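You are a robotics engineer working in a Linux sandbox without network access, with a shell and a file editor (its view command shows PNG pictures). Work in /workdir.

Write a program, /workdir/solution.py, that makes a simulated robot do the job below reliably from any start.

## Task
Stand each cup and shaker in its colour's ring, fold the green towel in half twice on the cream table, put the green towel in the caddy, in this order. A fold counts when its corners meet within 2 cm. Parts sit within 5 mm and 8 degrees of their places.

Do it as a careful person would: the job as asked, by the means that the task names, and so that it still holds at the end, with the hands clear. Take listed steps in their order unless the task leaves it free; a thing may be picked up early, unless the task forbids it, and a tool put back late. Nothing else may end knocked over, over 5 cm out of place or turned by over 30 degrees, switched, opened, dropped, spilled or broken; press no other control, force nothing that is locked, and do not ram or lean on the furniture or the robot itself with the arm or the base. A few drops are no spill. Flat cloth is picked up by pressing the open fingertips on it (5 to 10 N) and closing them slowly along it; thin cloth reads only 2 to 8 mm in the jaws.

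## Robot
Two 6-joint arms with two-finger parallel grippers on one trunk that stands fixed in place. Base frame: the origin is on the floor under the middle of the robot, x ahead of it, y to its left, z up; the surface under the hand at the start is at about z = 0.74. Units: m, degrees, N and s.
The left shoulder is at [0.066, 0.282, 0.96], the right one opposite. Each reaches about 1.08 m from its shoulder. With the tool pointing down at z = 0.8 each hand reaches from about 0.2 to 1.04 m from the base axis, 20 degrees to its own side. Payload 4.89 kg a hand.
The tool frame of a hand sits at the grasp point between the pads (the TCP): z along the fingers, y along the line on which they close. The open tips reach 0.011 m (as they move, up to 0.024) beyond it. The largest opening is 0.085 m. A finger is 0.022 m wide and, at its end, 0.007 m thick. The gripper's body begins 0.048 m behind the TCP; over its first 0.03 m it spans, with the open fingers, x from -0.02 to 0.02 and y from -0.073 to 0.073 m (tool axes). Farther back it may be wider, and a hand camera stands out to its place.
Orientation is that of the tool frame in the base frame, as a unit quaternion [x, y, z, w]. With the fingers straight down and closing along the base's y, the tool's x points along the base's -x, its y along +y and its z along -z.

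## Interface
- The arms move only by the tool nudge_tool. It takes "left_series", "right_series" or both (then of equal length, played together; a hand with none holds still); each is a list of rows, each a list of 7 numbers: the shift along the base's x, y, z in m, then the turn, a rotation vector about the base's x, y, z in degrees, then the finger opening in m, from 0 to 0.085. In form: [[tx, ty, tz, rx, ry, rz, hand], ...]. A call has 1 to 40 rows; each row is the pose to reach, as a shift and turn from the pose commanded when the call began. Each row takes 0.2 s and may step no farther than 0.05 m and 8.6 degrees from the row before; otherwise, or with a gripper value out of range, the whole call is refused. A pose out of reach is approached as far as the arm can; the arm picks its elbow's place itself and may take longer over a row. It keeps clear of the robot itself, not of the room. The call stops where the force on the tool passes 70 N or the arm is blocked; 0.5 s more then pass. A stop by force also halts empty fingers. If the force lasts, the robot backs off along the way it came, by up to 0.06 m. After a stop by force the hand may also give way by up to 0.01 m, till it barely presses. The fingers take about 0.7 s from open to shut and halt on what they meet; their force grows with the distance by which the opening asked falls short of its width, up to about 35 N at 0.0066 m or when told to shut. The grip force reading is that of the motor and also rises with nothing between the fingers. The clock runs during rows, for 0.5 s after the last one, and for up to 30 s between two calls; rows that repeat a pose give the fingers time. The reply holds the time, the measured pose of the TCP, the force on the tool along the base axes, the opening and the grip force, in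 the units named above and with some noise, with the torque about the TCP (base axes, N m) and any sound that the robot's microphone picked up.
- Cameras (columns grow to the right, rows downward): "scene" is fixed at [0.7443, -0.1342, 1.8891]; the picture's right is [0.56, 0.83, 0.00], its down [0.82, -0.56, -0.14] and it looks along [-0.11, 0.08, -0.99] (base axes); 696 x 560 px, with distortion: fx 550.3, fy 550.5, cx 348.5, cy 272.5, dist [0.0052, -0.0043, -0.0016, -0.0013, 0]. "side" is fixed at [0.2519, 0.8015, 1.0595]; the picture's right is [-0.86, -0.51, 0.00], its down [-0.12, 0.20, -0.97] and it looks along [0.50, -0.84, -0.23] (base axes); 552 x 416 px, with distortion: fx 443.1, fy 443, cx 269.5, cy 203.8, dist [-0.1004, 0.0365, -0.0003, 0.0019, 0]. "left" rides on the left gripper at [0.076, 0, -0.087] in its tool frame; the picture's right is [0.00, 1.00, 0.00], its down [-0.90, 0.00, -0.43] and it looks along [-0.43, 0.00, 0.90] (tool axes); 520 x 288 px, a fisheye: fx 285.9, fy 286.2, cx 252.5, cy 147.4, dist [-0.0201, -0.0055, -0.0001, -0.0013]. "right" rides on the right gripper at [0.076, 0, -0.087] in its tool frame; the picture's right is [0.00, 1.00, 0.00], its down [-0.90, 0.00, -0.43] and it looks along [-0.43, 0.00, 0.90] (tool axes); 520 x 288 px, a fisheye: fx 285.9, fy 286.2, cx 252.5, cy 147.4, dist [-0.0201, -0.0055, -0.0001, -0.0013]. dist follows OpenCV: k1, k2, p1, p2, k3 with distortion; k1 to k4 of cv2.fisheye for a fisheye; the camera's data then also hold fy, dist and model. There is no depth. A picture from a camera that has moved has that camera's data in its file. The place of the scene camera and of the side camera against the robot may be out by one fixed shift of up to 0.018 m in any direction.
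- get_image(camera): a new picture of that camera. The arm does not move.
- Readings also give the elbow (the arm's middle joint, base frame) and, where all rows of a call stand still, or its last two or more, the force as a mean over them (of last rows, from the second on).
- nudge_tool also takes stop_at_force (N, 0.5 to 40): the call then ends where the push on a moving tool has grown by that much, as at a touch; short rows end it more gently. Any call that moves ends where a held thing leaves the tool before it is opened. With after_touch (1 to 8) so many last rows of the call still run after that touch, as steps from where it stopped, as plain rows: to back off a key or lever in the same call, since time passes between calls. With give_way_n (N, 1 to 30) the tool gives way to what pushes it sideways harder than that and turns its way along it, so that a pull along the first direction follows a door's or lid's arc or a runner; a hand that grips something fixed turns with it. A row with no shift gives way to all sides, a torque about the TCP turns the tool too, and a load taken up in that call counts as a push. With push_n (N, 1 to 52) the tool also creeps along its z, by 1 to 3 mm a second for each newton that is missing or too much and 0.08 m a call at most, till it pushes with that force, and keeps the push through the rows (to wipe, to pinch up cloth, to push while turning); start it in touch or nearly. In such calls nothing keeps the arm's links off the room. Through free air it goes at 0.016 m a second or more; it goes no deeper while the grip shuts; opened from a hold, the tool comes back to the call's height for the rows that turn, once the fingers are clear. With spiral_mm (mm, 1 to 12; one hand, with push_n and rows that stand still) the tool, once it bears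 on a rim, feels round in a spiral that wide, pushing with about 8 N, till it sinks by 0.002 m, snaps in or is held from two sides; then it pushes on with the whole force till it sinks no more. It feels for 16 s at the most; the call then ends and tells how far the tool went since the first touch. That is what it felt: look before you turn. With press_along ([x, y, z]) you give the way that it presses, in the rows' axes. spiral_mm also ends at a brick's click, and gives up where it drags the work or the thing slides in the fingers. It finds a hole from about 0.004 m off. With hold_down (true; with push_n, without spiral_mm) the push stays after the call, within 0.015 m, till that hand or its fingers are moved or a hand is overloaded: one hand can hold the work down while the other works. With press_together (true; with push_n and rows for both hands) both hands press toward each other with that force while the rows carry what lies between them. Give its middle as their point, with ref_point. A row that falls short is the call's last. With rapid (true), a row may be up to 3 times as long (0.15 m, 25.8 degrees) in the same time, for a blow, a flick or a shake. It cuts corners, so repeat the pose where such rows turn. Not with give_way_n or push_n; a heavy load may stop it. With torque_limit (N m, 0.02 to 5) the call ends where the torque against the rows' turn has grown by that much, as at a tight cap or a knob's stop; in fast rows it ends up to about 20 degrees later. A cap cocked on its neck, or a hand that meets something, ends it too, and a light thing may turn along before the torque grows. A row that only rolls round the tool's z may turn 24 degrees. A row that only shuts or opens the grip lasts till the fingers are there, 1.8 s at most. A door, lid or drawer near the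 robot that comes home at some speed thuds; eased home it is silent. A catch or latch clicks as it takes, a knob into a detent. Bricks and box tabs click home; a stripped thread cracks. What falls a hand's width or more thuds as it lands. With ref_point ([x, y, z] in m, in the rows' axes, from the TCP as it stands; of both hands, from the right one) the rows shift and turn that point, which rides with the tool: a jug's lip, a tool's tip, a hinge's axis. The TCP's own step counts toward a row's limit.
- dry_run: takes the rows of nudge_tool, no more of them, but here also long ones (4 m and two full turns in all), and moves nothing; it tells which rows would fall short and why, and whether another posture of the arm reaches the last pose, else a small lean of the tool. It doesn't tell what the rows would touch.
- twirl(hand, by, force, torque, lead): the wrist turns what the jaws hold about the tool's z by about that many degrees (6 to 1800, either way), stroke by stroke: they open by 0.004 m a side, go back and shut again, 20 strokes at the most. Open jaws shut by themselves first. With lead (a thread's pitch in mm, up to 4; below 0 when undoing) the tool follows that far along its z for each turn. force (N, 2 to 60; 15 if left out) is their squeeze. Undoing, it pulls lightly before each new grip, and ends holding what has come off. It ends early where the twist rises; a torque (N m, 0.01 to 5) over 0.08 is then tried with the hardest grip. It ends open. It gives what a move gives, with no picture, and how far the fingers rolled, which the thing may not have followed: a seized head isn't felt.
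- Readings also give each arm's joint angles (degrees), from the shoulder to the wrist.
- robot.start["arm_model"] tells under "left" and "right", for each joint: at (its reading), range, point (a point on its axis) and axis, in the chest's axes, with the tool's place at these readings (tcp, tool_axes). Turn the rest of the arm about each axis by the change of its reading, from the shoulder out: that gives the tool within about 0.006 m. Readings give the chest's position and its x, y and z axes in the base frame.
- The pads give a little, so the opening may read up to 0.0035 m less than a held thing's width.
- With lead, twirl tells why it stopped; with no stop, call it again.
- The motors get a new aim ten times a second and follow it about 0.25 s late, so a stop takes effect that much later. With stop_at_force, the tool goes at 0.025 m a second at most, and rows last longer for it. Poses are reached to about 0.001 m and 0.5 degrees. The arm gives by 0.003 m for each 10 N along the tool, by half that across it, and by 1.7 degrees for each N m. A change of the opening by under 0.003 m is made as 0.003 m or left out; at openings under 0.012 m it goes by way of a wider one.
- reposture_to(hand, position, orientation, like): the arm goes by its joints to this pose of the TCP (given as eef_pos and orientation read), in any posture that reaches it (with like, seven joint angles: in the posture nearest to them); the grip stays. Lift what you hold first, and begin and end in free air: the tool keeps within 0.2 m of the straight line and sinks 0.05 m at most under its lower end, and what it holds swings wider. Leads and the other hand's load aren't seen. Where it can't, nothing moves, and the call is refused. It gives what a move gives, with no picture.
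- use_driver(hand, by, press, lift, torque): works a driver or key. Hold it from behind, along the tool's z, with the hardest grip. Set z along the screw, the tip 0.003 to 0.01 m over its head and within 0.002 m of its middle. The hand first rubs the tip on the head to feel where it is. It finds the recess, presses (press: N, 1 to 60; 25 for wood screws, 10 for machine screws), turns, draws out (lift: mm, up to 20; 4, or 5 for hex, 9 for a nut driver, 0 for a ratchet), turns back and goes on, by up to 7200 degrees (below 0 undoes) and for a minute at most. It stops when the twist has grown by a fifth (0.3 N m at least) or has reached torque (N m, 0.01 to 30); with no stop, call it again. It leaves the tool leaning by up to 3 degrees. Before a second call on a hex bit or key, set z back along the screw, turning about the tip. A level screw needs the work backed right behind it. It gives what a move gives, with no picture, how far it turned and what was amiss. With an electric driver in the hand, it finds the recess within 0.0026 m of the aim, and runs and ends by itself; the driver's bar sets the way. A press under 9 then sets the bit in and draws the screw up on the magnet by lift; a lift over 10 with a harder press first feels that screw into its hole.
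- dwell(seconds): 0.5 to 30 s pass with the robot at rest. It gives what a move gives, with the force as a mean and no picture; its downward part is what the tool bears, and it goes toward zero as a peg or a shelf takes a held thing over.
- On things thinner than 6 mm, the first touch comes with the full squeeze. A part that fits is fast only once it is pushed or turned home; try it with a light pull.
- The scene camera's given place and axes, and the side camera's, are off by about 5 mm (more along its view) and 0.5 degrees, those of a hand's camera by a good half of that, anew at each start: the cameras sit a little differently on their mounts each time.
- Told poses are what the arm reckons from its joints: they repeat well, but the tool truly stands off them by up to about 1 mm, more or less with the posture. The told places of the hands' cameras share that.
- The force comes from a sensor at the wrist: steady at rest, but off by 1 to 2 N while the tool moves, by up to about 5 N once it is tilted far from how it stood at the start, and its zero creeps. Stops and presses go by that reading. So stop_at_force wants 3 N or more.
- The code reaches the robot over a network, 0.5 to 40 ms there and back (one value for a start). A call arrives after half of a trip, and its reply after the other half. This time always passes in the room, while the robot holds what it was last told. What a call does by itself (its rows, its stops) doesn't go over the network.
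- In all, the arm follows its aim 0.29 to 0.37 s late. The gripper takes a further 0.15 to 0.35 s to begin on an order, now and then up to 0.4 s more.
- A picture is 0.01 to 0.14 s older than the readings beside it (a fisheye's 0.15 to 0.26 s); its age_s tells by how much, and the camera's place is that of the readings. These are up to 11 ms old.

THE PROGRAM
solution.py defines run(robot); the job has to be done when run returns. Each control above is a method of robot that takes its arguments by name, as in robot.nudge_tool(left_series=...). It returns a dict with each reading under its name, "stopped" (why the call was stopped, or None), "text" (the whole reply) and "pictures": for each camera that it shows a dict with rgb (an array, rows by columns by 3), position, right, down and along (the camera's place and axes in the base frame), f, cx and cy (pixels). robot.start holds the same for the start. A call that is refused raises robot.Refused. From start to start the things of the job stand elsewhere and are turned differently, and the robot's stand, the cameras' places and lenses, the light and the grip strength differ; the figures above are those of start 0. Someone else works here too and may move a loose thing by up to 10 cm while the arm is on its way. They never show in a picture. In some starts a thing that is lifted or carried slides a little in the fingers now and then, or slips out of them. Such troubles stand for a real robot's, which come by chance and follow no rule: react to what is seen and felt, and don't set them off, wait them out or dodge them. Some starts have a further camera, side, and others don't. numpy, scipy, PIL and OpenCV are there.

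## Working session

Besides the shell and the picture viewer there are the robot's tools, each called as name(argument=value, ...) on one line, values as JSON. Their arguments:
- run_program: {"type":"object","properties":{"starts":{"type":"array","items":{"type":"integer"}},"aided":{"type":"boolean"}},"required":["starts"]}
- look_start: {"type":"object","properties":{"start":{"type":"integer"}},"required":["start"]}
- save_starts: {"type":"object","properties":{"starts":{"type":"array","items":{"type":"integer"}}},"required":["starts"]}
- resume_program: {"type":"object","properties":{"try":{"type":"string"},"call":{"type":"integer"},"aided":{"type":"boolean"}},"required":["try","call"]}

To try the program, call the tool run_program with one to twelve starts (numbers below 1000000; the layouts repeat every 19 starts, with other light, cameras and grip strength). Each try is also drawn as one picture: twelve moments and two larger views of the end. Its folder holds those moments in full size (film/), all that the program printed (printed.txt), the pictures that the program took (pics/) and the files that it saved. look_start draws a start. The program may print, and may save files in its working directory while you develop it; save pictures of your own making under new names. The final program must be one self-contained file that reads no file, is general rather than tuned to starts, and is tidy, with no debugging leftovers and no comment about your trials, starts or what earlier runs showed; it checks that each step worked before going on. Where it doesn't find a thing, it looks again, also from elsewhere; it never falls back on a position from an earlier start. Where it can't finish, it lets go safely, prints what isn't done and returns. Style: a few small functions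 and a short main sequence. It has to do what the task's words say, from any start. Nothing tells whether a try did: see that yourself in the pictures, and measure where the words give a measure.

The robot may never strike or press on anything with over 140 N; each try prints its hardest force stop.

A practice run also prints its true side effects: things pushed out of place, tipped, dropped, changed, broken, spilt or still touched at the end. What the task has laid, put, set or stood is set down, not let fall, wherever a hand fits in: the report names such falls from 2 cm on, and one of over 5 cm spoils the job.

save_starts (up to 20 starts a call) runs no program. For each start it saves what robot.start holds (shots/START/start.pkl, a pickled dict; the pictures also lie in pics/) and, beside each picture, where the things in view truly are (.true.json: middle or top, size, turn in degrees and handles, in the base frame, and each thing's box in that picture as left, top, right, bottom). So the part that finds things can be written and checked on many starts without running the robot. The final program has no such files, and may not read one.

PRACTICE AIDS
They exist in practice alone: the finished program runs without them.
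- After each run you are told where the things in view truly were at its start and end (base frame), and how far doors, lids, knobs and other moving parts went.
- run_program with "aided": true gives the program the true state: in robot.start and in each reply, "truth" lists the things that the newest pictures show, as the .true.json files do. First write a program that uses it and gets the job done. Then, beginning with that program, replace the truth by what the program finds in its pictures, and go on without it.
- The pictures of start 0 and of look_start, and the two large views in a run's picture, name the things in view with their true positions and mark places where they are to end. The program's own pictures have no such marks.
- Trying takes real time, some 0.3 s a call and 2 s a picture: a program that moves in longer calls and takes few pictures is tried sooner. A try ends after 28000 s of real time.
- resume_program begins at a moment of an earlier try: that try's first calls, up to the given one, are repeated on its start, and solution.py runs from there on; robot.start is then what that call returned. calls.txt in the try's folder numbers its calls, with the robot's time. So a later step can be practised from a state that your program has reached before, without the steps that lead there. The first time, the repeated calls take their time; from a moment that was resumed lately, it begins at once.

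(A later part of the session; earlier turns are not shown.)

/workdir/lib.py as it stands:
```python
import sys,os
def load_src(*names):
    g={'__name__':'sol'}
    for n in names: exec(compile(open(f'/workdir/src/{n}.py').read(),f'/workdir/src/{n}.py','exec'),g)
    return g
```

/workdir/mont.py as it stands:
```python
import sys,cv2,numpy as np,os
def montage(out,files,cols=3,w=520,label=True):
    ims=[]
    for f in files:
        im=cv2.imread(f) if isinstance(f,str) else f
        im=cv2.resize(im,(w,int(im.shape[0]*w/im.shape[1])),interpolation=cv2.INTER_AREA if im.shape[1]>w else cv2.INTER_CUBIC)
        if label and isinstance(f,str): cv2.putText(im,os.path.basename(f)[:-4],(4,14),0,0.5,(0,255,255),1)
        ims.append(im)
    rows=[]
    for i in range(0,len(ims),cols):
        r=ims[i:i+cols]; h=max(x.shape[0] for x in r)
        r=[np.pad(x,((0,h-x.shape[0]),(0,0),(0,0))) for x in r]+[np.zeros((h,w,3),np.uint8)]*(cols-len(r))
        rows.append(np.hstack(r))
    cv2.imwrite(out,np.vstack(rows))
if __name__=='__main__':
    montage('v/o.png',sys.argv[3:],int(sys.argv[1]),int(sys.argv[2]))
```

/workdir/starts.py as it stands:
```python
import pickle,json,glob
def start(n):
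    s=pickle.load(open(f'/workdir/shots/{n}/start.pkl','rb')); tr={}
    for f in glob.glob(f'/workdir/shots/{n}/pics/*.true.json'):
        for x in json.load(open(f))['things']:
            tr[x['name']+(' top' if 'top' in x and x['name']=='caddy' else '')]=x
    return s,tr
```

run_program(starts=[0,1,2,3,4,5,6,7,8,9,10,11], aided=true)

```text
start 0: the program ran to its end; ended at 884 s after 452 calls; force stops 0; side effects: none; picture: runs/014_start0/film.png
truly, at the start (base frame, m): red picnic cup middle [0.746, 0.391, 0.783], turned -90.0 degrees; yellow picnic cup middle [0.576, 0.391, 0.783], turned -90.0 degrees; blue picnic cup middle [0.885, 0.379, 0.78], turned 60.0 degrees; orange picnic cup middle [0.661, 0.391, 0.783], turned -90.0 degrees; salt shaker middle [0.726, 0.213, 0.756], turned -1.0 degrees; pepper shaker middle [0.842, 0.274, 0.784], turned 76.0 degrees; herb shaker middle [0.576, 0.306, 0.784], turned -90.0 degrees; spice shaker middle [0.778, 0.325, 0.784], turned 13.0 degrees; green towel middle [0.666, 0.052, 0.762], its own corners [[0.666, 0.12, 0.741], [0.765, -0.012, 0.743], [0.693, 0.018, 0.794], [0.605, 0.182, 0.741]], 24% lying open; cream table top [0.639, -0.039, 0.74], turned 90.0 degrees; caddy top [0.642, -0.429, 0.746], turned -90.0 degrees; cup board middle [0.704, 0.351, 0.744], turned -90.0 degrees; caddy middle [0.704, -0.429, 0.758], turned -90.0 degrees; green outlet valve middle [0.689, 0.665, 0.757], turned -90.0 degrees
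truly, at the end (base frame, m): red picnic cup middle [0.843, -0.322, 0.781], turned 135.0 degrees; yellow picnic cup middle [0.842, -0.391, 0.781], turned -150.0 degrees; blue picnic cup middle [0.842, -0.461, 0.781], turned -93.0 degrees; orange picnic cup middle [0.842, -0.533, 0.781], turned 75.0 degrees; salt shaker middle [0.778, -0.322, 0.782], turned -72.0 degrees; pepper shaker middle [0.776, -0.39, 0.782], turned 21.0 degrees; herb shaker middle [0.777, -0.461, 0.782], turned 180.0 degrees; spice shaker middle [0.778, -0.533, 0.782], turned -95.0 degrees; green towel middle [0.62, -0.355, 0.758], its own corners [[0.483, -0.324, 0.75], [0.474, -0.319, 0.741], [0.635, -0.55, 0.75], [0.699, -0.543, 0.757]], 41% lying open; cream table top [0.639, -0.039, 0.74], turned 90.0 degrees; caddy top [0.639, -0.426, 0.746], turned -90.0 degrees; cup board middle [0.704, 0.351, 0.744], turned -90.0 degrees; caddy middle [0.701, -0.426, 0.758], turned -90.0 degrees; green outlet valve middle [0.689, 0.665, 0.757], turned -90.0 degrees
Trying again: the orange cup is not where it was
Trying again: the black shaker is not where it was
Trying again: the white shaker is not where it was
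failed Failed('no hand can get at: orange cup')

start 1: the program ran to its end; ended at 1389 s after 701 calls; force stops 0; side effects: none; picture: runs/014_start1/film.png
truly, at the start (base frame, m): red picnic cup middle [0.777, 0.386, 0.783], turned -91.0 degrees; yellow picnic cup middle [0.607, 0.389, 0.783], turned -91.0 degrees; blue picnic cup middle [0.862, 0.384, 0.783], turned -91.0 degrees; orange picnic cup middle [0.698, 0.363, 0.783], turned 80.0 degrees; salt shaker middle [0.691, 0.303, 0.784], turned -91.0 degrees; pepper shaker middle [0.864, 0.27, 0.784], turned -142.0 degrees; herb shaker middle [0.632, 0.297, 0.784], turned -155.0 degrees; spice shaker middle [0.796, 0.312, 0.784], turned 156.0 degrees; green towel middle [0.699, -0.051, 0.763], its own corners [[0.741, 0.027, 0.741], [0.79, -0.123, 0.742], [0.714, -0.108, 0.81], [0.62, 0.071, 0.742]], 24% lying open; cream table top [0.639, -0.039, 0.74], turned 90.0 degrees; caddy top [0.642, -0.429, 0.746], turned -90.0 degrees; cup board middle [0.734, 0.347, 0.744], turned -91.0 degrees; caddy middle [0.704, -0.429, 0.758], turned -90.0 degrees
truly, at the end (base frame, m): red picnic cup middle [0.856, -0.325, 0.781], turned 146.0 degrees; yellow picnic cup middle [0.852, -0.394, 0.781], turned -153.0 degrees; blue picnic cup middle [0.853, -0.464, 0.781], turned 117.0 degrees; orange picnic cup middle [0.849, -0.534, 0.781], turned -42.0 degrees; salt shaker middle [0.791, -0.324, 0.782], turned -137.0 degrees; pepper shaker middle [0.788, -0.393, 0.782], turned 128.0 degrees; herb shaker middle [0.787, -0.463, 0.782], turned 114.0 degrees; spice shaker middle [0.786, -0.532, 0.782], turned 36.0 degrees; green towel middle [0.411, 0.005, 0.743], its own corners [[0.36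, 0.284, 0.744], [0.528, -0.106, 0.741], [0.354, -0.285, 0.743], [0.565, 0.095, 0.741]], 56% lying open; cream table top [0.639, -0.039, 0.74], turned 90.0 degrees; caddy top [0.65, -0.424, 0.746], turned -92.0 degrees; caddy middle [0.712, -0.426, 0.758], turned -92.0 degrees; cup board middle [0.75, 0.346, 0.744], turned -88.0 degrees; green outlet valve middle [0.689, 0.665, 0.757], turned -90.0 degrees
Trying again: the orange cup is not where it was
Trying again: the white shaker is not where it was
failed Failed('not found: black shaker')

start 2: the program ran to its end; ended at 967 s after 505 calls; force stops 0; side effects: none; picture: runs/014_start2/film.png
truly, at the start (base frame, m): red picnic cup middle [0.702, 0.319, 0.783], turned -93.0 degrees; yellow picnic cup middle [0.532, 0.327, 0.783], turned -93.0 degrees; blue picnic cup middle [0.773, 0.338, 0.783], turned 85.0 degrees; orange picnic cup middle [0.617, 0.323, 0.783], turned -93.0 degrees; salt shaker middle [0.582, 0.249, 0.784], turned -10.0 degrees; pepper shaker middle [0.787, 0.21, 0.784], turned 5.0 degrees; herb shaker middle [0.528, 0.242, 0.784], turned -93.0 degrees; spice shaker middle [0.721, 0.255, 0.784], turned 70.0 degrees; green towel middle [0.665, -0.093, 0.762], its own corners [[0.695, -0.024, 0.741], [0.749, -0.178, 0.744], [0.688, -0.137, 0.783], [0.649, 0.045, 0.741]], 25% lying open; cream table top [0.589, -0.139, 0.74], turned 90.0 degrees; caddy top [0.592, -0.529, 0.746], turned -90.0 degrees; cup board middle [0.658, 0.281, 0.744], turned -93.0 degrees; green outlet valve middle [0.639, 0.565, 0.757], turned -90.0 degrees; chrome valve cover middle [0.709, 0.565, 0.759], turned -90.0 degrees; orange plunger middle [0.844, 0.565, 0.797], turned -90.0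 degrees; yellow ball cage middle [0.639, 0.645, 0.759], turned -90.0 degrees
truly, at the end (base frame, m): red picnic cup middle [0.791, -0.421, 0.781], turned 162.0 degrees; yellow picnic cup middle [0.793, -0.492, 0.781], turned -152.0 degrees; blue picnic cup middle [0.792, -0.561, 0.781], turned -69.0 degrees; orange picnic cup middle [0.793, -0.631, 0.781], turned 133.0 degrees; salt shaker middle [0.728, -0.423, 0.782], turned -70.0 degrees; pepper shaker middle [0.729, -0.493, 0.782], turned -24.0 degrees; herb shaker middle [0.729, -0.563, 0.782], turned 175.0 degrees; spice shaker middle [0.721, 0.255, 0.784], turned 70.0 degrees; green towel middle [0.414, -0.062, 0.744], its own corners [[0.365, 0.231, 0.751], [0.581, -0.152, 0.743], [0.345, -0.356, 0.742], [0.582, 0.035, 0.741]], 53% lying open; cream table top [0.589, -0.139, 0.74], turned 90.0 degrees; caddy top [0.591, -0.528, 0.746], turned -90.0 degrees; cup board middle [0.658, 0.281, 0.744], turned -93.0 degrees; caddy middle [0.653, -0.528, 0.758], turned -90.0 degrees; green outlet valve middle [0.639, 0.565, 0.757], turned -90.0 degrees; chrome valve cover middle [0.709, 0.565, 0.759], turned -90.0 degrees; yellow ball cage middle [0.639, 0.645, 0.759], turned -90.0 degrees
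Trying again: the black shaker is not where it was
failed Failed('not found: black shaker')

start 3: the program ran to its end; ended at 954 s after 510 calls; force stops 1, the hardest at 70 N; side effects: none; picture: runs/014_start3/film.png
truly, at the start (base frame, m): red picnic cup middle [0.744, 0.344, 0.781], turned 112.0 degrees; yellow picnic cup middle [0.576, 0.343, 0.781], turned 170.0 degrees; blue picnic cup middle [0.864, 0.287, 0.783], turned -81.0 degrees; orange picnic cup middle [0.661, 0.291, 0.783], turned -90.0 degrees; salt shaker middle [0.627, 0.222, 0.784], turned -13.0 degrees; pepper shaker middle [0.831, 0.206, 0.784], turned -90.0 degrees; herb shaker middle [0.592, 0.115, 0.756], turned 0.0 degrees; spice shaker middle [0.78, 0.112, 0.756], turned -178.0 degrees; green towel middle [0.731, -0.136, 0.762], its own corners [[0.741, -0.062, 0.746], [0.825, -0.203, 0.746], [0.761, -0.186, 0.793], [0.697, -0.008, 0.741]], 22% lying open; cream table top [0.639, -0.139, 0.74], turned 90.0 degrees; caddy top [0.642, -0.529, 0.746], turned -90.0 degrees; cup board middle [0.704, 0.251, 0.744], turned -90.0 degrees; caddy middle [0.704, -0.529, 0.758], turned -90.0 degrees
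truly, at the end (base frame, m): red picnic cup middle [0.843, -0.422, 0.781], turned 6.0 degrees; yellow picnic cup middle [0.842, -0.493, 0.781], turned 78.0 degrees; blue picnic cup middle [0.843, -0.563, 0.781], turned 129.0 degrees; orange picnic cup middle [0.843, -0.633, 0.781], turned 165.0 degrees; salt shaker middle [0.779, -0.424, 0.782], turned -73.0 degrees; pepper shaker middle [0.779, -0.494, 0.782], turned -122.0 degrees; herb shaker middle [0.583, 0.115, 0.756], turned 0.0 degrees; spice shaker middle [0.78, 0.112, 0.756], turned -178.0 degrees; green towel middle [0.407, -0.068, 0.745], its own corners [[0.589, -0.143, 0.741], [0.349, 0.178, 0.758], [0.569, 0.038, 0.741], [0.326, -0.344, 0.742]], 56% lying open; cream table top [0.639, -0.139, 0.74], turned 90.0 degrees; caddy top [0.642, -0.529, 0.746], turned -90.0 degrees; cup board middle [0.704, 0.251, 0.744], turned -90.0 degrees; caddy middle [0.704, -0.529, 0.758], turned -90.0 degrees; green outlet valve middle [0.689, 0.565, 0.757], turned -90.0 degrees
Trying again: the black shaker is not where it was
failed Failed('not found: black shaker')

start 4: the program ran to its end; ended at 1164 s after 594 calls; force stops 1, the hardest at 70 N; side effects: none; picture: runs/014_start4/film.png
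truly, at the start (base frame, m): red picnic cup middle [0.746, 0.291, 0.783], turned -90.0 degrees; yellow picnic cup middle [0.576, 0.291, 0.783], turned -90.0 degrees; blue picnic cup middle [0.854, 0.274, 0.783], turned -73.0 degrees; orange picnic cup middle [0.661, 0.291, 0.783], turned -90.0 degrees; salt shaker middle [0.635, 0.118, 0.756], turned 180.0 degrees; pepper shaker middle [0.863, 0.12, 0.756], turned 0.0 degrees; herb shaker middle [0.535, 0.096, 0.776], turned -54.0 degrees; spice shaker middle [0.7, 0.209, 0.784], turned 36.0 degrees; green towel middle [0.712, -0.085, 0.762], its own corners [[0.694, -0.012, 0.748], [0.825, -0.098, 0.743], [0.756, -0.181, 0.759], [0.578, -0.002, 0.741]], 24% lying open; cream table top [0.639, -0.139, 0.74], turned 90.0 degrees; caddy top [0.642, -0.529, 0.746], turned -90.0 degrees; caddy middle [0.704, -0.529, 0.758], turned -90.0 degrees; cup board middle [0.704, 0.251, 0.744], turned -90.0 degrees
truly, at the end (base frame, m): red picnic cup middle [0.842, -0.419, 0.781], turned -180.0 degrees; yellow picnic cup middle [0.843, -0.491, 0.781], turned -150.0 degrees; blue picnic cup middle [0.842, -0.559, 0.781], turned 136.0 degrees; orange picnic cup middle [0.841, -0.629, 0.781], turned -180.0 degrees; salt shaker middle [0.778, -0.42, 0.782], turned 131.0 degrees; pepper shaker middle [0.777, -0.49, 0.782], turned 177.0 degrees; herb shaker middle [0.778, -0.559, 0.782], turned -129.0 degrees; spice shaker middle [0.778, -0.63, 0.782], turned -54.0 degrees; green towel middle [0.497, -0.086, 0.743], its own corners [[0.686, -0.304, 0.741], [0.594, 0.139, 0.741], [0.397, 0.11, 0.744], [0.357, -0.322, 0.75]], 88% lying open; cream table top [0.639, -0.139, 0.74], turned 90.0 degrees; caddy top [0.64, -0.524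, 0.746], turned -90.0 degrees; cup board middle [0.704, 0.251, 0.744], turned -90.0 degrees; caddy middle [0.702, -0.524, 0.758], turned -90.0 degrees; green outlet valve middle [0.689, 0.565, 0.757], turned -90.0 degrees
Trying again: the white shaker is not where it was
Trying again: the black shaker is not where it was
failed Failed('not found: black shaker')

start 5: the program ran to its end; ended at 1584 s after 804 calls; force stops 0; side effects: none; picture: runs/014_start5/film.png
truly, at the start (base frame, m): red picnic cup middle [0.745, 0.447, 0.78], turned -172.0 degrees; yellow picnic cup middle [0.621, 0.416, 0.783], turned 117.0 degrees; blue picnic cup middle [0.842, 0.447, 0.78], turned 84.0 degrees; orange picnic cup middle [0.731, 0.355, 0.783], turned 177.0 degrees; salt shaker middle [0.798, 0.376, 0.784], turned -165.0 degrees; pepper shaker middle [0.803, 0.211, 0.756], turned 1.0 degrees; herb shaker middle [0.482, 0.288, 0.756], turned -90.0 degrees; spice shaker middle [0.737, 0.225, 0.756], turned 2.0 degrees; green towel middle [0.708, -0.006, 0.759], its own corners [[0.734, 0.066, 0.741], [0.815, -0.035, 0.745], [0.74, -0.05, 0.791], [0.621, 0.097, 0.742]], 24% lying open; cream table top [0.639, -0.039, 0.74], turned 90.0 degrees; caddy top [0.642, -0.429, 0.746], turned -90.0 degrees; cup board middle [0.704, 0.351, 0.744], turned -90.0 degrees; green outlet valve middle [0.689, 0.665, 0.757], turned -90.0 degrees; chrome valve cover middle [0.759, 0.665, 0.759], turned -90.0 degrees
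truly, at the end (base frame, m): red picnic cup middle [0.845, -0.325, 0.781], turned 8.0 degrees; yellow picnic cup middle [0.843, -0.393, 0.781], turned 57.0 degrees; blue picnic cup middle [0.845, -0.462, 0.781], turned -107.0 degrees; orange picnic cup middle [0.845, -0.535, 0.781], turned 12.0 degrees; salt shaker middle [0.78, -0.323, 0.782], turned 146.0 degrees; pepper shaker middle [0.78, -0.393, 0.782], turned -140.0 degrees; herb shaker middle [0.78, -0.463, 0.782], turned 168.0 degrees; spice shaker middle [0.781, -0.534, 0.782], turned -71.0 degrees; green towel middle [0.418, 0.008, 0.746], its own corners [[0.617, 0.148, 0.741], [0.396, -0.26, 0.741], [0.522, -0.119, 0.747], [0.376, 0.271, 0.752]], 60% lying open; cream table top [0.639, -0.039, 0.74], turned 90.0 degrees; caddy top [0.643, -0.429, 0.746], turned -90.0 degrees; cup board middle [0.704, 0.351, 0.744], turned -90.0 degrees; caddy middle [0.705, -0.429, 0.758], turned -90.0 degrees
Trying again: the orange cup is not where it was
Trying again: the green shaker is not where it was
Trying again: the black shaker is not where it was
Trying again: the purple shaker is not where it was
failed Failed('not found: white shaker')

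start 6: the program ran to its end; ended at 1058 s after 531 calls; force stops 0; side effects: none; picture: runs/014_start6/film.png
truly, at the start (base frame, m): red picnic cup middle [0.752, 0.282, 0.783], turned 172.0 degrees; yellow picnic cup middle [0.597, 0.222, 0.783], turned -82.0 degrees; blue picnic cup middle [0.849, 0.259, 0.783], turned -82.0 degrees; orange picnic cup middle [0.681, 0.234, 0.783], turned -82.0 degrees; salt shaker middle [0.72, 0.123, 0.784], turned 34.0 degrees; pepper shaker middle [0.877, 0.199, 0.784], turned 68.0 degrees; herb shaker middle [0.78, 0.209, 0.784], turned -1.0 degrees; spice shaker middle [0.812, 0.161, 0.784], turned -55.0 degrees; green towel middle [0.725, -0.101, 0.762], its own corners [[0.782, -0.037, 0.741], [0.8, -0.18, 0.745], [0.739, -0.14, 0.799], [0.705, 0.039, 0.741]], 24% lying open; cream table top [0.639, -0.189, 0.74], turned 90.0 degrees; caddy top [0.642, -0.579, 0.746], turned -90.0 degrees; caddy middle [0.704, -0.579, 0.758], turned -90.0 degrees
truly, at the end (base frame, m): red picnic cup middle [0.844, -0.473, 0.781], turned 52.0 degrees; yellow picnic cup middle [0.845, -0.543, 0.781], turned -142.0 degrees; blue picnic cup middle [0.844, -0.614, 0.781], turned 173.0 degrees; orange picnic cup middle [0.844, -0.682, 0.781], turned 158.0 degrees; salt shaker middle [0.78, -0.474, 0.782], turned -11.0 degrees; pepper shaker middle [0.781, -0.544, 0.782], turned 23.0 degrees; herb shaker middle [0.779, -0.613, 0.782], turned -62.0 degrees; spice shaker middle [0.78, -0.683, 0.782], turned -168.0 degrees; green towel middle [0.438, -0.147, 0.743], its own corners [[0.373, 0.144, 0.748], [0.602, -0.224, 0.741], [0.373, -0.446, 0.748], [0.612, -0.05, 0.752]], 57% lying open; cream table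 top [0.639, -0.189, 0.74], turned 90.0 degrees; caddy top [0.642, -0.579, 0.746], turned -90.0 degrees; caddy middle [0.704, -0.579, 0.758], turned -90.0 degrees; cup board middle [0.729, 0.201, 0.744], turned -82.0 degrees
Trying again: the black shaker is not where it was
failed Failed('not found: black shaker')

start 7: the program ran to its end; ended at 1109 s after 589 calls; force stops 2, the hardest at 70 N; side effects: none; picture: runs/014_start7/film.png
truly, at the start (base frame, m): red picnic cup middle [0.701, 0.466, 0.783], turned 30.0 degrees; yellow picnic cup middle [0.526, 0.441, 0.783], turned -90.0 degrees; blue picnic cup middle [0.831, 0.431, 0.781], turned 49.0 degrees; orange picnic cup middle [0.612, 0.495, 0.78], turned -111.0 degrees; salt shaker middle [0.686, 0.332, 0.784], turned -58.0 degrees; pepper shaker middle [0.775, 0.266, 0.756], turned 180.0 degrees; herb shaker middle [0.544, 0.374, 0.784], turned -179.0 degrees; spice shaker middle [0.694, 0.39, 0.784], turned -166.0 degrees; green towel middle [0.692, 0.011, 0.76], its own corners [[0.713, 0.078, 0.746], [0.797, -0.039, 0.744], [0.724, -0.025, 0.786], [0.614, 0.132, 0.741]], 26% lying open; cream table top [0.589, 0.011, 0.74], turned 90.0 degrees; caddy top [0.592, -0.379, 0.746], turned -90.0 degrees; cup board middle [0.654, 0.401, 0.744], turned -90.0 degrees; caddy middle [0.654, -0.379, 0.758], turned -90.0 degrees
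truly, at the end (base frame, m): red picnic cup middle [0.793, -0.271, 0.781], turned -121.0 degrees; yellow picnic cup middle [0.792, -0.341, 0.781], turned 179.0 degrees; blue picnic cup middle [0.792, -0.41, 0.781], turned -118.0 degrees; orange picnic cup middle [0.793, -0.48, 0.781], turned -139.0 degrees; salt shaker middle [0.728, -0.27, 0.782], turned -118.0 degrees; pepper shaker middle [0.727, -0.339, 0.782], turned 138.0 degrees; herb shaker middle [0.728, -0.412, 0.782], turned 92.0 degrees; spice shaker middle [0.728, -0.481, 0.782], turned 80.0 degrees; green towel middle [0.599, -0.406, 0.753], its own corners [[0.542, -0.27, 0.749], [0.515, -0.283, 0.748], [0.51, -0.304, 0.749], [0.528, -0.307, 0.752]], 26% lying open; cream table top [0.589, 0.011, 0.74], turned 90.0 degrees; caddy top [0.589, -0.375, 0.746], turned -90.0 degrees; cup board middle [0.654, 0.401, 0.744], turned -90.0 degrees; caddy middle [0.651, -0.375, 0.758], turned -90.0 degrees; green outlet valve middle [0.639, 0.715, 0.757], turned -90.0 degrees; chrome valve cover middle [0.709, 0.715, 0.759], turned -90.0 degrees; yellow ball cage middle [0.639, 0.795, 0.759], turned -90.0 degrees
Trying again: the black shaker is not where it was
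failed Failed('not found: black shaker')

start 8: the program ran to its end; ended at 1085 s after 590 calls; force stops 0; side effects: none; picture: runs/014_start8/film.png
truly, at the start (base frame, m): red picnic cup middle [0.793, 0.394, 0.783], turned -7.0 degrees; yellow picnic cup middle [0.574, 0.413, 0.783], turned -13.0 degrees; blue picnic cup middle [0.868, 0.376, 0.783], turned -178.0 degrees; orange picnic cup middle [0.665, 0.443, 0.781], turned 66.0 degrees; salt shaker middle [0.627, 0.296, 0.784], turned 58.0 degrees; pepper shaker middle [0.831, 0.306, 0.784], turned -90.0 degrees; herb shaker middle [0.576, 0.306, 0.784], turned -90.0 degrees; spice shaker middle [0.759, 0.219, 0.756], turned -1.0 degrees; green towel middle [0.685, -0.034, 0.762], its own corners [[0.723, 0.029, 0.747], [0.756, -0.122, 0.742], [0.687, -0.1, 0.801], [0.649, 0.121, 0.741]], 24% lying open; cream table top [0.639, -0.039, 0.74], turned 90.0 degrees; caddy top [0.642, -0.429, 0.746], turned -90.0 degrees; cup board middle [0.704, 0.351, 0.744], turned -90.0 degrees; caddy middle [0.704, -0.429, 0.758], turned -90.0 degrees
truly, at the end (base frame, m): red picnic cup middle [0.843, -0.323, 0.781], turned -156.0 degrees; yellow picnic cup middle [0.841, -0.393, 0.781], turned -73.0 degrees; blue picnic cup middle [0.843, -0.463, 0.781], turned 32.0 degrees; orange picnic cup middle [0.842, -0.534, 0.781], turned 39.0 degrees; salt shaker middle [0.777, -0.323, 0.782], turned 43.0 degrees; pepper shaker middle [0.777, -0.393, 0.782], turned -180.0 degrees; herb shaker middle [0.778, -0.462, 0.782], turned 180.0 degrees; spice shaker middle [0.759, 0.219, 0.756], turned -1.0 degrees; green towel middle [0.393, -0.036, 0.744], its own corners [[0.37, 0.245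, 0.742], [0.548, -0.115, 0.741], [0.349, -0.254, 0.751], [0.53, 0.044, 0.741]], 53% lying open; cream table top [0.639, -0.039, 0.74], turned 90.0 degrees; caddy top [0.64, -0.429, 0.746], turned -90.0 degrees; caddy middle [0.702, -0.429, 0.758], turned -90.0 degrees; cup board middle [0.746, 0.349, 0.744], turned -87.0 degrees; green outlet valve middle [0.689, 0.665, 0.757], turned -90.0 degrees
Trying again: the black shaker is not where it was
failed Failed('not found: black shaker')

start 9: the program ran to its end; ended at 1055 s after 534 calls; force stops 1, the hardest at 70 N; side effects: none; picture: runs/014_start9/film.png
truly, at the start (base frame, m): red picnic cup middle [0.695, 0.433, 0.783], turned -87.0 degrees; yellow picnic cup middle [0.525, 0.425, 0.783], turned -87.0 degrees; blue picnic cup middle [0.829, 0.475, 0.781], turned 171.0 degrees; orange picnic cup middle [0.603, 0.463, 0.783], turned -147.0 degrees; salt shaker middle [0.583, 0.34, 0.784], turned 91.0 degrees; pepper shaker middle [0.805, 0.372, 0.784], turned -115.0 degrees; herb shaker middle [0.529, 0.34, 0.784], turned -87.0 degrees; spice shaker middle [0.666, 0.344, 0.784], turned 165.0 degrees; green towel middle [0.657, 0.007, 0.762], its own corners [[0.661, 0.093, 0.741], [0.773, -0.023, 0.744], [0.706, -0.024, 0.791], [0.544, 0.117, 0.741]], 25% lying open; cream table top [0.589, 0.011, 0.74], turned 90.0 degrees; caddy top [0.592, -0.379, 0.746], turned -90.0 degrees; cup board middle [0.655, 0.391, 0.744], turned -87.0 degrees; green outlet valve middle [0.639, 0.715, 0.757], turned -90.0 degrees; chrome valve cover middle [0.709, 0.715, 0.759], turned -90.0 degrees
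truly, at the end (base frame, m): red picnic cup middle [0.794, -0.272, 0.781], turned -148.0 degrees; yellow picnic cup middle [0.793, -0.343, 0.781], turned -148.0 degrees; blue picnic cup middle [0.794, -0.412, 0.781], turned -5.0 degrees; orange picnic cup middle [0.793, -0.482, 0.781], turned -173.0 degrees; salt shaker middle [0.73, -0.272, 0.782], turned 48.0 degrees; pepper shaker middle [0.728, -0.341, 0.782], turned 127.0 degrees; herb shaker middle [0.73, -0.411, 0.782], turned -178.0 degrees; spice shaker middle [0.727, -0.481, 0.782], turned 57.0 degrees; green towel middle [0.602, -0.388, 0.751], its own corners [[0.524, -0.276, 0.76], [0.522, -0.271, 0.749], [0.525, -0.27, 0.749], [0.535, -0.265, 0.747]], 25% lying open; cream table top [0.589, 0.011, 0.74], turned 90.0 degrees; caddy top [0.591, -0.375, 0.746], turned -91.0 degrees; cup board middle [0.655, 0.391, 0.744], turned -87.0 degrees; caddy middle [0.653, -0.376, 0.758], turned -91.0 degrees; green outlet valve middle [0.639, 0.715, 0.757], turned -90.0 degrees; chrome valve cover middle [0.709, 0.715, 0.759], turned -90.0 degrees
Trying again: the white shaker is not where it was
Trying again: the black shaker did not go into its ring
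failed Failed('not found: black shaker')

start 10: the program ran to its end; ended at 1524 s after 797 calls; force stops 1, the hardest at 70 N; side effects: none; picture: runs/014_start10/film.png
truly, at the start (base frame, m): red picnic cup middle [0.695, 0.442, 0.783], turned -90.0 degrees; yellow picnic cup middle [0.525, 0.441, 0.783], turned -90.0 degrees; blue picnic cup middle [0.789, 0.471, 0.783], turned -133.0 degrees; orange picnic cup middle [0.61, 0.441, 0.783], turned -90.0 degrees; salt shaker middle [0.882, 0.325, 0.756], turned -93.0 degrees; pepper shaker middle [0.717, 0.382, 0.784], turned -81.0 degrees; herb shaker middle [0.526, 0.356, 0.784], turned -90.0 degrees; spice shaker middle [0.649, 0.272, 0.756], turned -1.0 degrees; green towel middle [0.649, 0.016, 0.761], its own corners [[0.634, 0.098, 0.741], [0.758, -0.014, 0.744], [0.685, -0.003, 0.789], [0.543, 0.124, 0.741]], 24% lying open; cream table top [0.589, 0.011, 0.74], turned 90.0 degrees; caddy top [0.592, -0.379, 0.746], turned -90.0 degrees; cup board middle [0.654, 0.401, 0.744], turned -90.0 degrees; chrome valve cover middle [0.709, 0.715, 0.759], turned -90.0 degrees; green outlet valve middle [0.639, 0.715, 0.757], turned -90.0 degrees; caddy middle [0.654, -0.379, 0.758], turned -90.0 degrees; orange plunger middle [0.844, 0.715, 0.797], turned -90.0 degrees
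truly, at the end (base frame, m): red picnic cup middle [0.79, -0.273, 0.781], turned -17.0 degrees; yellow picnic cup middle [0.79, -0.343, 0.781], turned -145.0 degrees; blue picnic cup middle [0.79, -0.414, 0.781], turned 49.0 degrees; orange picnic cup middle [0.791, -0.485, 0.781], turned 129.0 degrees; salt shaker middle [0.725, -0.274, 0.782], turned 163.0 degrees; pepper shaker middle [0.726, -0.344, 0.782], turned -142.0 degrees; herb shaker middle [0.725, -0.413, 0.782], turned -174.0 degrees; spice shaker middle [0.725, -0.484, 0.782], turned -63.0 degrees; green towel middle [0.397, 0.033, 0.745], its own corners [[0.547, 0.161, 0.741], [0.332, -0.245, 0.741], [0.575, -0.088, 0.746], [0.36, 0.293, 0.748]], 55% lying open; cream table top [0.589, 0.011, 0.74], turned 90.0 degrees; caddy top [0.588, -0.38, 0.746], turned -90.0 degrees; cup board middle [0.654, 0.401, 0.744], turned -90.0 degrees; caddy middle [0.65, -0.379, 0.758], turned -90.0 degrees; green outlet valve middle [0.639, 0.715, 0.757], turned -90.0 degrees; chrome valve cover middle [0.709, 0.715, 0.759], turned -90.0 degrees
Trying again: the blue cup slipped
Trying again: the black shaker is not where it was
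Trying again: the purple shaker slipped
Trying again: the purple shaker is not where it was
Trying again: the white shaker slipped
Trying again: the white shaker is not where it was
Trying again: the blue cup is not where it was
Trying again: the blue cup is not where it was
Trying again: the blue cup is not where it was
failed Failed('not found: black shaker, white shaker')

start 11: the program ran to its end; ended at 1194 s after 635 calls; force stops 0; side effects: none; picture: runs/014_start11/film.png
truly, at the start (base frame, m): red picnic cup middle [0.82, 0.471, 0.783], turned -138.0 degrees; yellow picnic cup middle [0.628, 0.439, 0.783], turned -89.0 degrees; blue picnic cup middle [0.917, 0.481, 0.783], turned -18.0 degrees; orange picnic cup middle [0.713, 0.441, 0.783], turned -89.0 degrees; salt shaker middle [0.692, 0.264, 0.756], turned 179.0 degrees; pepper shaker middle [0.865, 0.381, 0.784], turned 66.0 degrees; herb shaker middle [0.708, 0.379, 0.784], turned -110.0 degrees; spice shaker middle [0.766, 0.369, 0.784], turned -79.0 degrees; green towel middle [0.738, 0.013, 0.762], its own corners [[0.73, 0.093, 0.75], [0.852, 0.001, 0.743], [0.794, -0.029, 0.793], [0.619, 0.103, 0.741]], 24% lying open; cream table top [0.689, 0.011, 0.74], turned 90.0 degrees; caddy top [0.692, -0.379, 0.746], turned -90.0 degrees; cup board middle [0.757, 0.401, 0.744], turned -89.0 degrees; caddy middle [0.754, -0.379, 0.758], turned -90.0 degrees; green outlet valve middle [0.739, 0.715, 0.757], turned -90.0 degrees; chrome valve cover middle [0.809, 0.715, 0.759], turned -90.0 degrees; yellow ball cage middle [0.739, 0.795, 0.759], turned -90.0 degrees
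truly, at the end (base frame, m): red picnic cup middle [0.894, -0.275, 0.781], turned -154.0 degrees; yellow picnic cup middle [0.892, -0.343, 0.781], turned -165.0 degrees; blue picnic cup middle [0.895, -0.412, 0.781], turned 176.0 degrees; orange picnic cup middle [0.895, -0.483, 0.781], turned -104.0 degrees; salt shaker middle [0.677, 0.265, 0.756], turned 179.0 degrees; pepper shaker middle [0.829, -0.344, 0.782], turned -9.0 degrees; herb shaker middle [0.83, -0.414, 0.782], turned 161.0 degrees; spice shaker middle [0.83, -0.485, 0.782], turned 159.0 degrees; green towel middle [0.7, -0.404, 0.757], its own corners [[0.616, -0.301, 0.767], [0.594, -0.319, 0.747], [0.605, -0.312, 0.747], [0.672, -0.27, 0.747]], 25% lying open; cream table top [0.689, 0.011, 0.74], turned 90.0 degrees; caddy top [0.692, -0.379, 0.746], turned -90.0 degrees; cup board middle [0.757, 0.401, 0.744], turned -89.0 degrees; caddy middle [0.754, -0.379, 0.758], turned -90.0 degrees
Trying again: the orange cup is not where it was
Trying again: the green shaker is not where it was
Trying again: the black shaker is not where it was
failed Failed('not found: black shaker')
```

```bash
cd /workdir && cat shots.py tw.py tu.py && for s in 0 1 2; do echo "--- $s"; grep -E "^(!!|FIND|FAILED|DONE|== P/move_piece )" runs/014_start$s/log.txt | cut -c1-150 | head -40; done
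```

```text
import pickle,sys,cv2,glob,numpy as np
from mont import montage
def load(run):
    out=[]
    try:
        with open(run+'/shots.pkl','rb') as f:
            while True:
                d=pickle.load(f); d['pic']['rgb']=cv2.imdecode(d['pic']['rgb'],1)[:,:,::-1].copy(); out.append(d)
    except (EOFError,FileNotFoundError): pass
    return out
def bgr(d,extra=''):
    im=d['pic']['rgb'][:,:,::-1].copy()
    cv2.putText(im,f"{extra}#{d['n']} {d['tag']}",(4,22),0,0.7,(0,255,255),2); return im
if __name__=='__main__':
    cols,w=int(sys.argv[1]),int(sys.argv[2]); cond=sys.argv[3]
    ims=[]
    for r in sys.argv[4:]:
        for run in sorted(glob.glob('runs/'+r)):
            for d in load(run):
                if eval(cond,dict(n=d['n'],cam=d['cam'],tag=d['tag'])): ims.append(bgr(d,run.split('start')[1]))
    montage('v/o.png',ims,cols,w); print(len(ims))
import os; os.environ.setdefault('SRC','core vision pieces move room cloth')
from tu import *
from starts import start
def looks(run):
    """yield (n, tag, views, truth, table) for each look of the hand cameras"""
    import re
    D=load(run); n=int(run.split('start')[1]); 
    if os.path.exists(run+'/room.pkl'): T,W,M=pickle.load(open(run+'/room.pkl','rb'))
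    else:
        s,t=start(n); P=s['pictures']; T=find_table(P['scene']); W=table_colours(P,T)
        M={h:find_mount([P[h]],[pose_of(np.array(s[h+'_eef_pos']),Rot.from_quat(s[h+'_orientation']),0.085)]) for h in HANDS}
        pickle.dump((T,W,M),open(run+'/room.pkl','wb'))
    groups=[]
    for d in D:
        if groups and groups[-1][-1]['n']==d['n']-1: groups[-1].append(d)
        else: groups.append([d])
    for g in groups:
        def views(g=g): return [View(mounted(d['pic'],q_of(d,d['cam']),M[d['cam']]) if d['cam'] in HANDS else d['pic'],W[d['cam']],[q_of(d,h) for h in HANDS]) for d in g]
        yield g[-1]['n'],g[0]['tag'],[d['cam'] for d in g],views,truth(g),T
def ortho(V,c,half=(0.25,0.3),cell=0.001):
    G=Grid(c,half,cell); best=np.full(G.xy.shape[:2],9.); im=np.zeros(G.xy.shape[:2]+(3,),np.uint8)
    for v in V:
        d=norm(G.xy-v.picture['position'][:2])+5*(G.view(v.picture,v.clear,0.742)<0.99)
        im[d<best]=G.view(v.picture,v.picture['rgb'],0.742)[d<best][:,::-1]; best=np.minimum(d,best)
    return G,im
def px(G,xy): return tuple(np.round((np.asarray(xy)[:2]-G.origin)/G.cell)[::-1].astype(int).tolist())
def show(im,text):
    im=im[::-1,::-1].copy(); cv2.putText(im,text,(4,20),0,0.65,(255,0,0),2); return im
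if __name__=='__main__':
    ims=[]
    for r in sys.argv[4:]:
      for run in sorted(glob.glob('runs/'+r)):
        for n,tag,cams,views,tr,T in looks(run):
            if eval(sys.argv[3],dict(n=n,tag=tag,cams=cams,s=int(run.split('start')[1]))):
                t=tr.get('green towel'); V=views()
                try: c=Outline(V,T).centre
                except Mishap: continue
                G,im=ortho(V,c,float(os.environ.get('HALF',0.27)))
                for k,p in enumerate(t['own_corners'] if t else []): cv2.circle(im,px(G,p),4,[(0,0,255),(0,255,255),(255,0,0),(255,0,255)][k],2)
                ims.append(show(im,f"{run.split('start')[1]}#{n} {tag.split('/')[-2] if '/' in tag else tag}"))
    montage('v/o.png',ims,int(sys.argv[1]),int(sys.argv[2])); print(len(ims))
import numpy as np,cv2,pickle,glob,time,sys
from lib import load_src
from shots import load
from mont import montage
import os
globals().update({k:v for k,v in load_src(*os.environ.get('SRC','core vision pieces').split()).items() if k!='__name__'})
np.set_printoptions(precision=1,suppress=True,linewidth=220)
NAMES = {'red cup': 'red picnic cup', 'yellow cup': 'yellow picnic cup', 'blue cup': 'blue picnic cup', 'orange cup': 'orange picnic cup',
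         'white shaker': 'salt shaker', 'black shaker': 'pepper shaker', 'green shaker': 'herb shaker', 'purple shaker': 'spice shaker'}
def q_of(d,h): r=d['read']; return pose_of(np.array(r[h+'_eef_pos']),Rot.from_quat(r[h+'_orientation']),min(r[h+'_width'],0.085))
def truth(D): return {x['name']+(' top' if 'top' in x and x['name']=='caddy' else ''):x for d in D for x in d['truth'] or []}
def draw(v,pieces,k=1.5):
    im=cv2.resize(v.picture['rgb'][:,:,::-1],None,fx=k,fy=k)
    for p in pieces:
        if p is None: continue
        c,s=p.outlines(v)
        for x in c[s]: cv2.circle(im,tuple(np.round((x+.5)*k-.5).astype(int).tolist()),0,(255,0,255),-1)
    return im
--- 0
FIND (0.508, red cup [0.747, 0.39, 0.775] [0.0, 0.0, 1.0])
FIND (0.395, yellow cup [0.573, 0.392, 0.775] [0.0, 0.0, 1.0])
FIND (0.539, blue cup [0.888, 0.376, 0.781] [0.263, 0.011, 0.965])
FIND (0.47, orange cup [0.659, 0.391, 0.775] [0.0, 0.0, 1.0])
FIND (0.33, purple shaker [0.778, 0.321, 0.776] [0.0, 0.0, 1.0])
FIND (0.311, green shaker [0.571, 0.303, 0.776] [0.0, 0.0, 1.0])
FIND (0.299, black shaker [0.843, 0.27, 0.78] [0.0, 0.0, 1.0])
FIND (0.298, white shaker [0.722, 0.217, 0.756] [-0.013, -1.0, -0.003])
== P/move_piece  right yellow cup [0.573, 0.392, 0.775] [0.0, 0.0, 1.0] yellow cup [0.842, -0.395, 0.781] [0.0, 0.0, 1.0] [0.569, 0.389, 0.795, -15.91
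== P/move_piece  right orange cup [0.659, 0.391, 0.775] [0.0, 0.0, 1.0] orange cup [0.843, -0.534, 0.781] [0.0, 0.0, 1.0] [0.657, 0.384, 0.793, -9.706
!! look_closely Mishap the orange cup is not where it was
!! take Mishap the orange cup is not where it was
!! move_piece Mishap the orange cup is not where it was
FIND (0.532, red cup [0.749, 0.39, 0.775] [0.0, 0.0, 1.0])
FIND (0.556, blue cup [0.89, 0.378, 0.781] [0.271, 0.006, 0.962])
FIND (0.462, orange cup [0.597, 0.389, 0.775] [0.0, 0.0, 1.0])
FIND (0.318, purple shaker [0.78, 0.322, 0.776] [0.0, 0.0, 1.0])
FIND (0.322, green shaker [0.572, 0.305, 0.776] [0.0, 0.0, 1.0])
FIND (0.371, black shaker [0.845, 0.27, 0.776] [0.0, 0.0, 1.0])
FIND (0.302, white shaker [0.725, 0.211, 0.756] [-0.042, -0.999, -0.003])
== P/move_piece  left red cup [0.749, 0.39, 0.775] [0.0, 0.0, 1.0] red cup [0.414, -0.028, 0.775] [0.0, 0.0, 1.0] [0.749, 0.39, 0.796, -0.0, -0.0, 0.0
== P/move_piece  right red cup [0.413, -0.029, 0.775] [0.0, 0.0, 1.0] red cup [0.843, -0.324, 0.781] [0.0, 0.0, 1.0] [0.413, -0.029, 0.796, -0.0, -0.0
== P/move_piece  left blue cup [0.89, 0.378, 0.781] [0.271, 0.006, 0.962] blue cup [0.414, -0.028, 0.775] [0.0, 0.0, 1.0] [0.893, 0.378, 0.802, 0.749,
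== P/move_piece  right blue cup [0.414, -0.029, 0.775] [0.0, 0.0, 1.0] blue cup [0.844, -0.463, 0.781] [0.0, 0.0, 1.0] [0.41, -0.031, 0.795, -19.486, 
== P/move_piece  right orange cup [0.597, 0.389, 0.775] [0.0, 0.0, 1.0] orange cup [0.844, -0.533, 0.781] [0.0, 0.0, 1.0] [0.599, 0.382, 0.793, 9.706,
== P/move_piece  right green shaker [0.572, 0.305, 0.776] [0.0, 0.0, 1.0] green shaker [0.78, -0.465, 0.782] [0.0, 0.0, 1.0] [0.568, 0.301, 0.799, -15
== P/move_piece  right purple shaker [0.78, 0.322, 0.776] [0.0, 0.0, 1.0] purple shaker [0.779, -0.533, 0.782] [0.0, 0.0, 1.0] [0.774, 0.316, 0.797, -
== P/move_piece  right black shaker [0.845, 0.27, 0.776] [0.0, 0.0, 1.0] black shaker [0.78, -0.393, 0.782] [0.0, 0.0, 1.0] [0.837, 0.263, 0.796, -31.
!! look_closely Mishap the black shaker is not where it was
!! move_piece Mishap the black shaker is not where it was
FIND (0.273, black shaker [0.78, -0.394, 0.776] [0.0, 0.0, 1.0])
== P/move_piece  right white shaker [0.725, 0.211, 0.756] [-0.042, -0.999, -0.003] white shaker [0.414, -0.028, 0.776] [0.0, 0.0, 1.0] [0.724, 0.191, 
!! look_closely Mishap the white shaker is not where it was
!! move_piece Mishap the white shaker is not where it was
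FIND (0.257, white shaker [0.412, -0.027, 0.776] [0.0, 0.0, 1.0])
== P/move_piece  right white shaker [0.412, -0.027, 0.776] [0.0, 0.0, 1.0] white shaker [0.783, -0.324, 0.782] [0.0, 0.0, 1.0] [0.412, -0.027, 0.801, 
FIND (0.271, black shaker [0.784, -0.389, 0.778] [-0.074, -0.112, 0.991])
== P/move_piece  right black shaker [0.784, -0.389, 0.778] [-0.074, -0.112, 0.991] black shaker [0.777, -0.392, 0.782] [0.0, 0.0, 1.0] [0.779, -0.39, 
FIND (0.282, black shaker [0.778, -0.39, 0.776] [0.0, 0.0, 1.0])
FAILED Traceback (most recent call last):
--- 1
FIND (0.491, red cup [0.778, 0.386, 0.775] [0.0, 0.0, 1.0])
FIND (0.438, yellow cup [0.605, 0.391, 0.778] [0.0, 0.0, 1.0])
FIND (0.502, blue cup [0.864, 0.383, 0.777] [0.0, 0.0, 1.0])
FIND (0.416, orange cup [0.697, 0.365, 0.775] [0.0, 0.0, 1.0])
FIND (0.378, purple shaker [0.796, 0.311, 0.776] [0.0, 0.0, 1.0])
FIND (0.346, green shaker [0.629, 0.296, 0.776] [0.0, 0.0, 1.0])
FIND (0.39, black shaker [0.864, 0.268, 0.781] [0.0, 0.0, 1.0])
FIND (0.304, white shaker [0.689, 0.3, 0.776] [0.0, 0.0, 1.0])
== P/move_piece  right yellow cup [0.605, 0.391, 0.778] [0.0, 0.0, 1.0] yellow cup [0.843, -0.393, 0.781] [0.0, 0.0, 1.0] [0.601, 0.387, 0.797, -21.21
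== P/move_piece  right orange cup [0.697, 0.365, 0.775] [0.0, 0.0, 1.0] orange cup [0.844, -0.533, 0.781] [0.0, 0.0, 1.0] [0.695, 0.358, 0.793, -9.706
!! look_closely Mishap the orange cup is not where it was
!! take Mishap the orange cup is not where it was
!! move_piece Mishap the orange cup is not where it was
FIND (0.528, red cup [0.78, 0.387, 0.775] [0.0, 0.0, 1.0])
FIND (0.563, blue cup [0.867, 0.385, 0.775] [0.0, 0.0, 1.0])
FIND (0.47, orange cup [0.641, 0.391, 0.775] [0.0, 0.0, 1.0])
FIND (0.39, purple shaker [0.798, 0.311, 0.776] [0.0, 0.0, 1.0])
FIND (0.373, green shaker [0.631, 0.296, 0.776] [0.0, 0.0, 1.0])
FIND (0.413, black shaker [0.867, 0.268, 0.778] [0.0, 0.0, 1.0])
FIND (0.338, white shaker [0.69, 0.302, 0.776] [0.0, 0.0, 1.0])
== P/move_piece  right orange cup [0.641, 0.391, 0.775] [0.0, 0.0, 1.0] orange cup [0.844, -0.533, 0.781] [0.0, 0.0, 1.0] [0.638, 0.386, 0.794, -15.0,
== P/move_piece  left blue cup [0.867, 0.385, 0.775] [0.0, 0.0, 1.0] blue cup [0.438, -0.052, 0.775] [0.0, 0.0, 1.0] [0.867, 0.385, 0.796, -0.0, -0.0,
== P/move_piece  right blue cup [0.436, -0.051, 0.775] [0.0, 0.0, 1.0] blue cup [0.845, -0.462, 0.781] [0.0, 0.0, 1.0] [0.434, -0.053, 0.795, -12.99, 
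== P/move_piece  left red cup [0.78, 0.387, 0.775] [0.0, 0.0, 1.0] red cup [0.438, -0.052, 0.775] [0.0, 0.0, 1.0] [0.78, 0.387, 0.796, -0.0, -0.0, -15
== P/move_piece  right red cup [0.437, -0.052, 0.775] [0.0, 0.0, 1.0] red cup [0.844, -0.323, 0.781] [0.0, 0.0, 1.0] [0.437, -0.052, 0.796, -0.0, -0.0
== P/move_piece  right green shaker [0.631, 0.296, 0.776] [0.0, 0.0, 1.0] green shaker [0.78, -0.462, 0.782] [0.0, 0.0, 1.0] [0.628, 0.293, 0.8, -10.6
== P/move_piece  right white shaker [0.69, 0.302, 0.776] [0.0, 0.0, 1.0] white shaker [0.781, -0.322, 0.782] [0.0, 0.0, 1.0] [0.686, 0.297, 0.799, -15
!! look_closely Mishap the white shaker is not where it was
!! move_piece Mishap the white shaker is not where it was
FIND (0.348, white shaker [0.74, -0.322, 0.771] [-0.921, -0.051, -0.386])
== P/move_piece  right purple shaker [0.798, 0.311, 0.776] [0.0, 0.0, 1.0] purple shaker [0.778, -0.532, 0.782] [0.0, 0.0, 1.0] [0.79, 0.303, 0.796, -
== P/move_piece  left black shaker [0.867, 0.268, 0.778] [0.0, 0.0, 1.0] black shaker [0.438, -0.052, 0.776] [0.0, 0.0, 1.0] [0.867, 0.268, 0.803, -0.
== P/move_piece  right black shaker [0.436, -0.051, 0.776] [0.0, 0.0, 1.0] black shaker [0.787, -0.392, 0.782] [0.0, 0.0, 1.0] [0.436, -0.051, 0.801, 
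== P/move_piece  right white shaker [0.74, -0.322, 0.771] [-0.921, -0.051, -0.386] white shaker [0.438, -0.052, 0.776] [0.0, 0.0, 1.0] [0.72, -0.323, 
== P/move_piece  right white shaker [0.437, -0.051, 0.78] [0.0, 0.0, 1.0] white shaker [0.791, -0.322, 0.782] [0.0, 0.0, 1.0] [0.437, -0.051, 0.805, -
FIND (0.255, black shaker [0.788, -0.392, 0.778] [0.0, 0.0, 1.0])
FIND (0.24, black shaker [0.789, -0.392, 0.776] [0.0, 0.0, 1.0])
FIND (0.077, black shaker [0.246, 0.338, 0.811] [0.229, -0.056, 0.972])
FIND (0.028, black shaker [0.588, 0.564, 0.784] [0.182, -0.23, 0.956])
FIND (0.027, black shaker [1.028, 0.505, 0.756] [-0.059, 0.998, -0.003])
--- 2
FIND (0.504, red cup [0.701, 0.317, 0.779] [0.0, 0.0, 1.0])
FIND (0.404, yellow cup [0.529, 0.328, 0.777] [0.0, 0.0, 1.0])
FIND (0.528, blue cup [0.774, 0.336, 0.778] [0.0, 0.0, 1.0])
FIND (0.482, orange cup [0.615, 0.322, 0.775] [0.0, 0.0, 1.0])
FIND (0.385, purple shaker [0.72, 0.251, 0.778] [0.0, 0.0, 1.0])
FIND (0.351, green shaker [0.524, 0.241, 0.781] [0.0, 0.0, 1.0])
FIND (0.355, black shaker [0.786, 0.207, 0.782] [0.0, 0.0, 1.0])
FIND (0.369, white shaker [0.579, 0.247, 0.776] [0.0, 0.0, 1.0])
== P/move_piece  right yellow cup [0.529, 0.328, 0.777] [0.0, 0.0, 1.0] yellow cup [0.792, -0.494, 0.781] [0.0, 0.0, 1.0] [0.528, 0.327, 0.798, -5.303
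== P/move_piece  right orange cup [0.615, 0.322, 0.775] [0.0, 0.0, 1.0] orange cup [0.794, -0.634, 0.781] [0.0, 0.0, 1.0] [0.613, 0.315, 0.793, -9.706
== P/move_piece  right red cup [0.701, 0.317, 0.779] [0.0, 0.0, 1.0] red cup [0.792, -0.423, 0.781] [0.0, 0.0, 1.0] [0.699, 0.313, 0.799, -11.25, -19.
== P/move_piece  left blue cup [0.774, 0.336, 0.778] [0.0, 0.0, 1.0] blue cup [0.359, -0.114, 0.775] [0.0, 0.0, 1.0] [0.774, 0.336, 0.798, -0.0, -0.0,
== P/move_piece  right blue cup [0.359, -0.115, 0.775] [0.0, 0.0, 1.0] blue cup [0.794, -0.563, 0.781] [0.0, 0.0, 1.0] [0.356, -0.116, 0.795, -12.99, 
== P/move_piece  right white shaker [0.579, 0.247, 0.776] [0.0, 0.0, 1.0] white shaker [0.729, -0.423, 0.782] [0.0, 0.0, 1.0] [0.579, 0.247, 0.801, -0
== P/move_piece  right green shaker [0.524, 0.241, 0.781] [0.0, 0.0, 1.0] green shaker [0.729, -0.563, 0.782] [0.0, 0.0, 1.0] [0.521, 0.238, 0.805, -1
== P/move_piece  right black shaker [0.786, 0.207, 0.782] [0.0, 0.0, 1.0] black shaker [0.728, -0.492, 0.782] [0.0, 0.0, 1.0] [0.781, 0.204, 0.805, -1
!! look_closely Mishap the black shaker is not where it was
!! move_piece Mishap the black shaker is not where it was
FIND (0.144, black shaker [0.734, -0.498, 0.779] [-0.132, 0.158, 0.979])
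FIND (0.135, black shaker [0.158, 0.16, 0.759] [0.04, -0.999, -0.003])
FIND (0.057, black shaker [0.51, 0.495, 0.762] [-0.05, 0.985, 0.165])
FIND (0.03, black shaker [0.974, 0.158, 0.766] [0.057, -0.998, -0.003])
FIND (0.146, black shaker [0.156, 0.142, 0.756] [-0.118, 0.993, -0.003])
FIND (0.037, black shaker [0.657, -0.02, 0.776] [0.0, 0.0, 1.0])
FIND (0.053, black shaker [1.003, 0.154, 0.756] [-0.021, 1.0, -0.003])
FIND (0.135, black shaker [0.155, -0.13, 0.756] [0.014, 1.0, -0.003])
FIND (0.072, black shaker [0.747, -0.489, 0.756] [0.691, 0.723, -0.003])
FIND (0.062, black shaker [0.726, -0.497, 0.778] [0.053, 0.161, 0.986])
FIND (0.114, black shaker [0.155, -0.518, 0.756] [-0.062, -0.998, -0.003])
FIND (0.106, black shaker [0.73, -0.487, 0.778] [0.029, -0.138, 0.99])
FIND (0.19, black shaker [0.729, -0.499, 0.778] [-0.042, 0.194, 0.98])
!! locate_pieces Failed not found: black shaker
FAILED Traceback (most recent call last):
DONE towel 962.5
```

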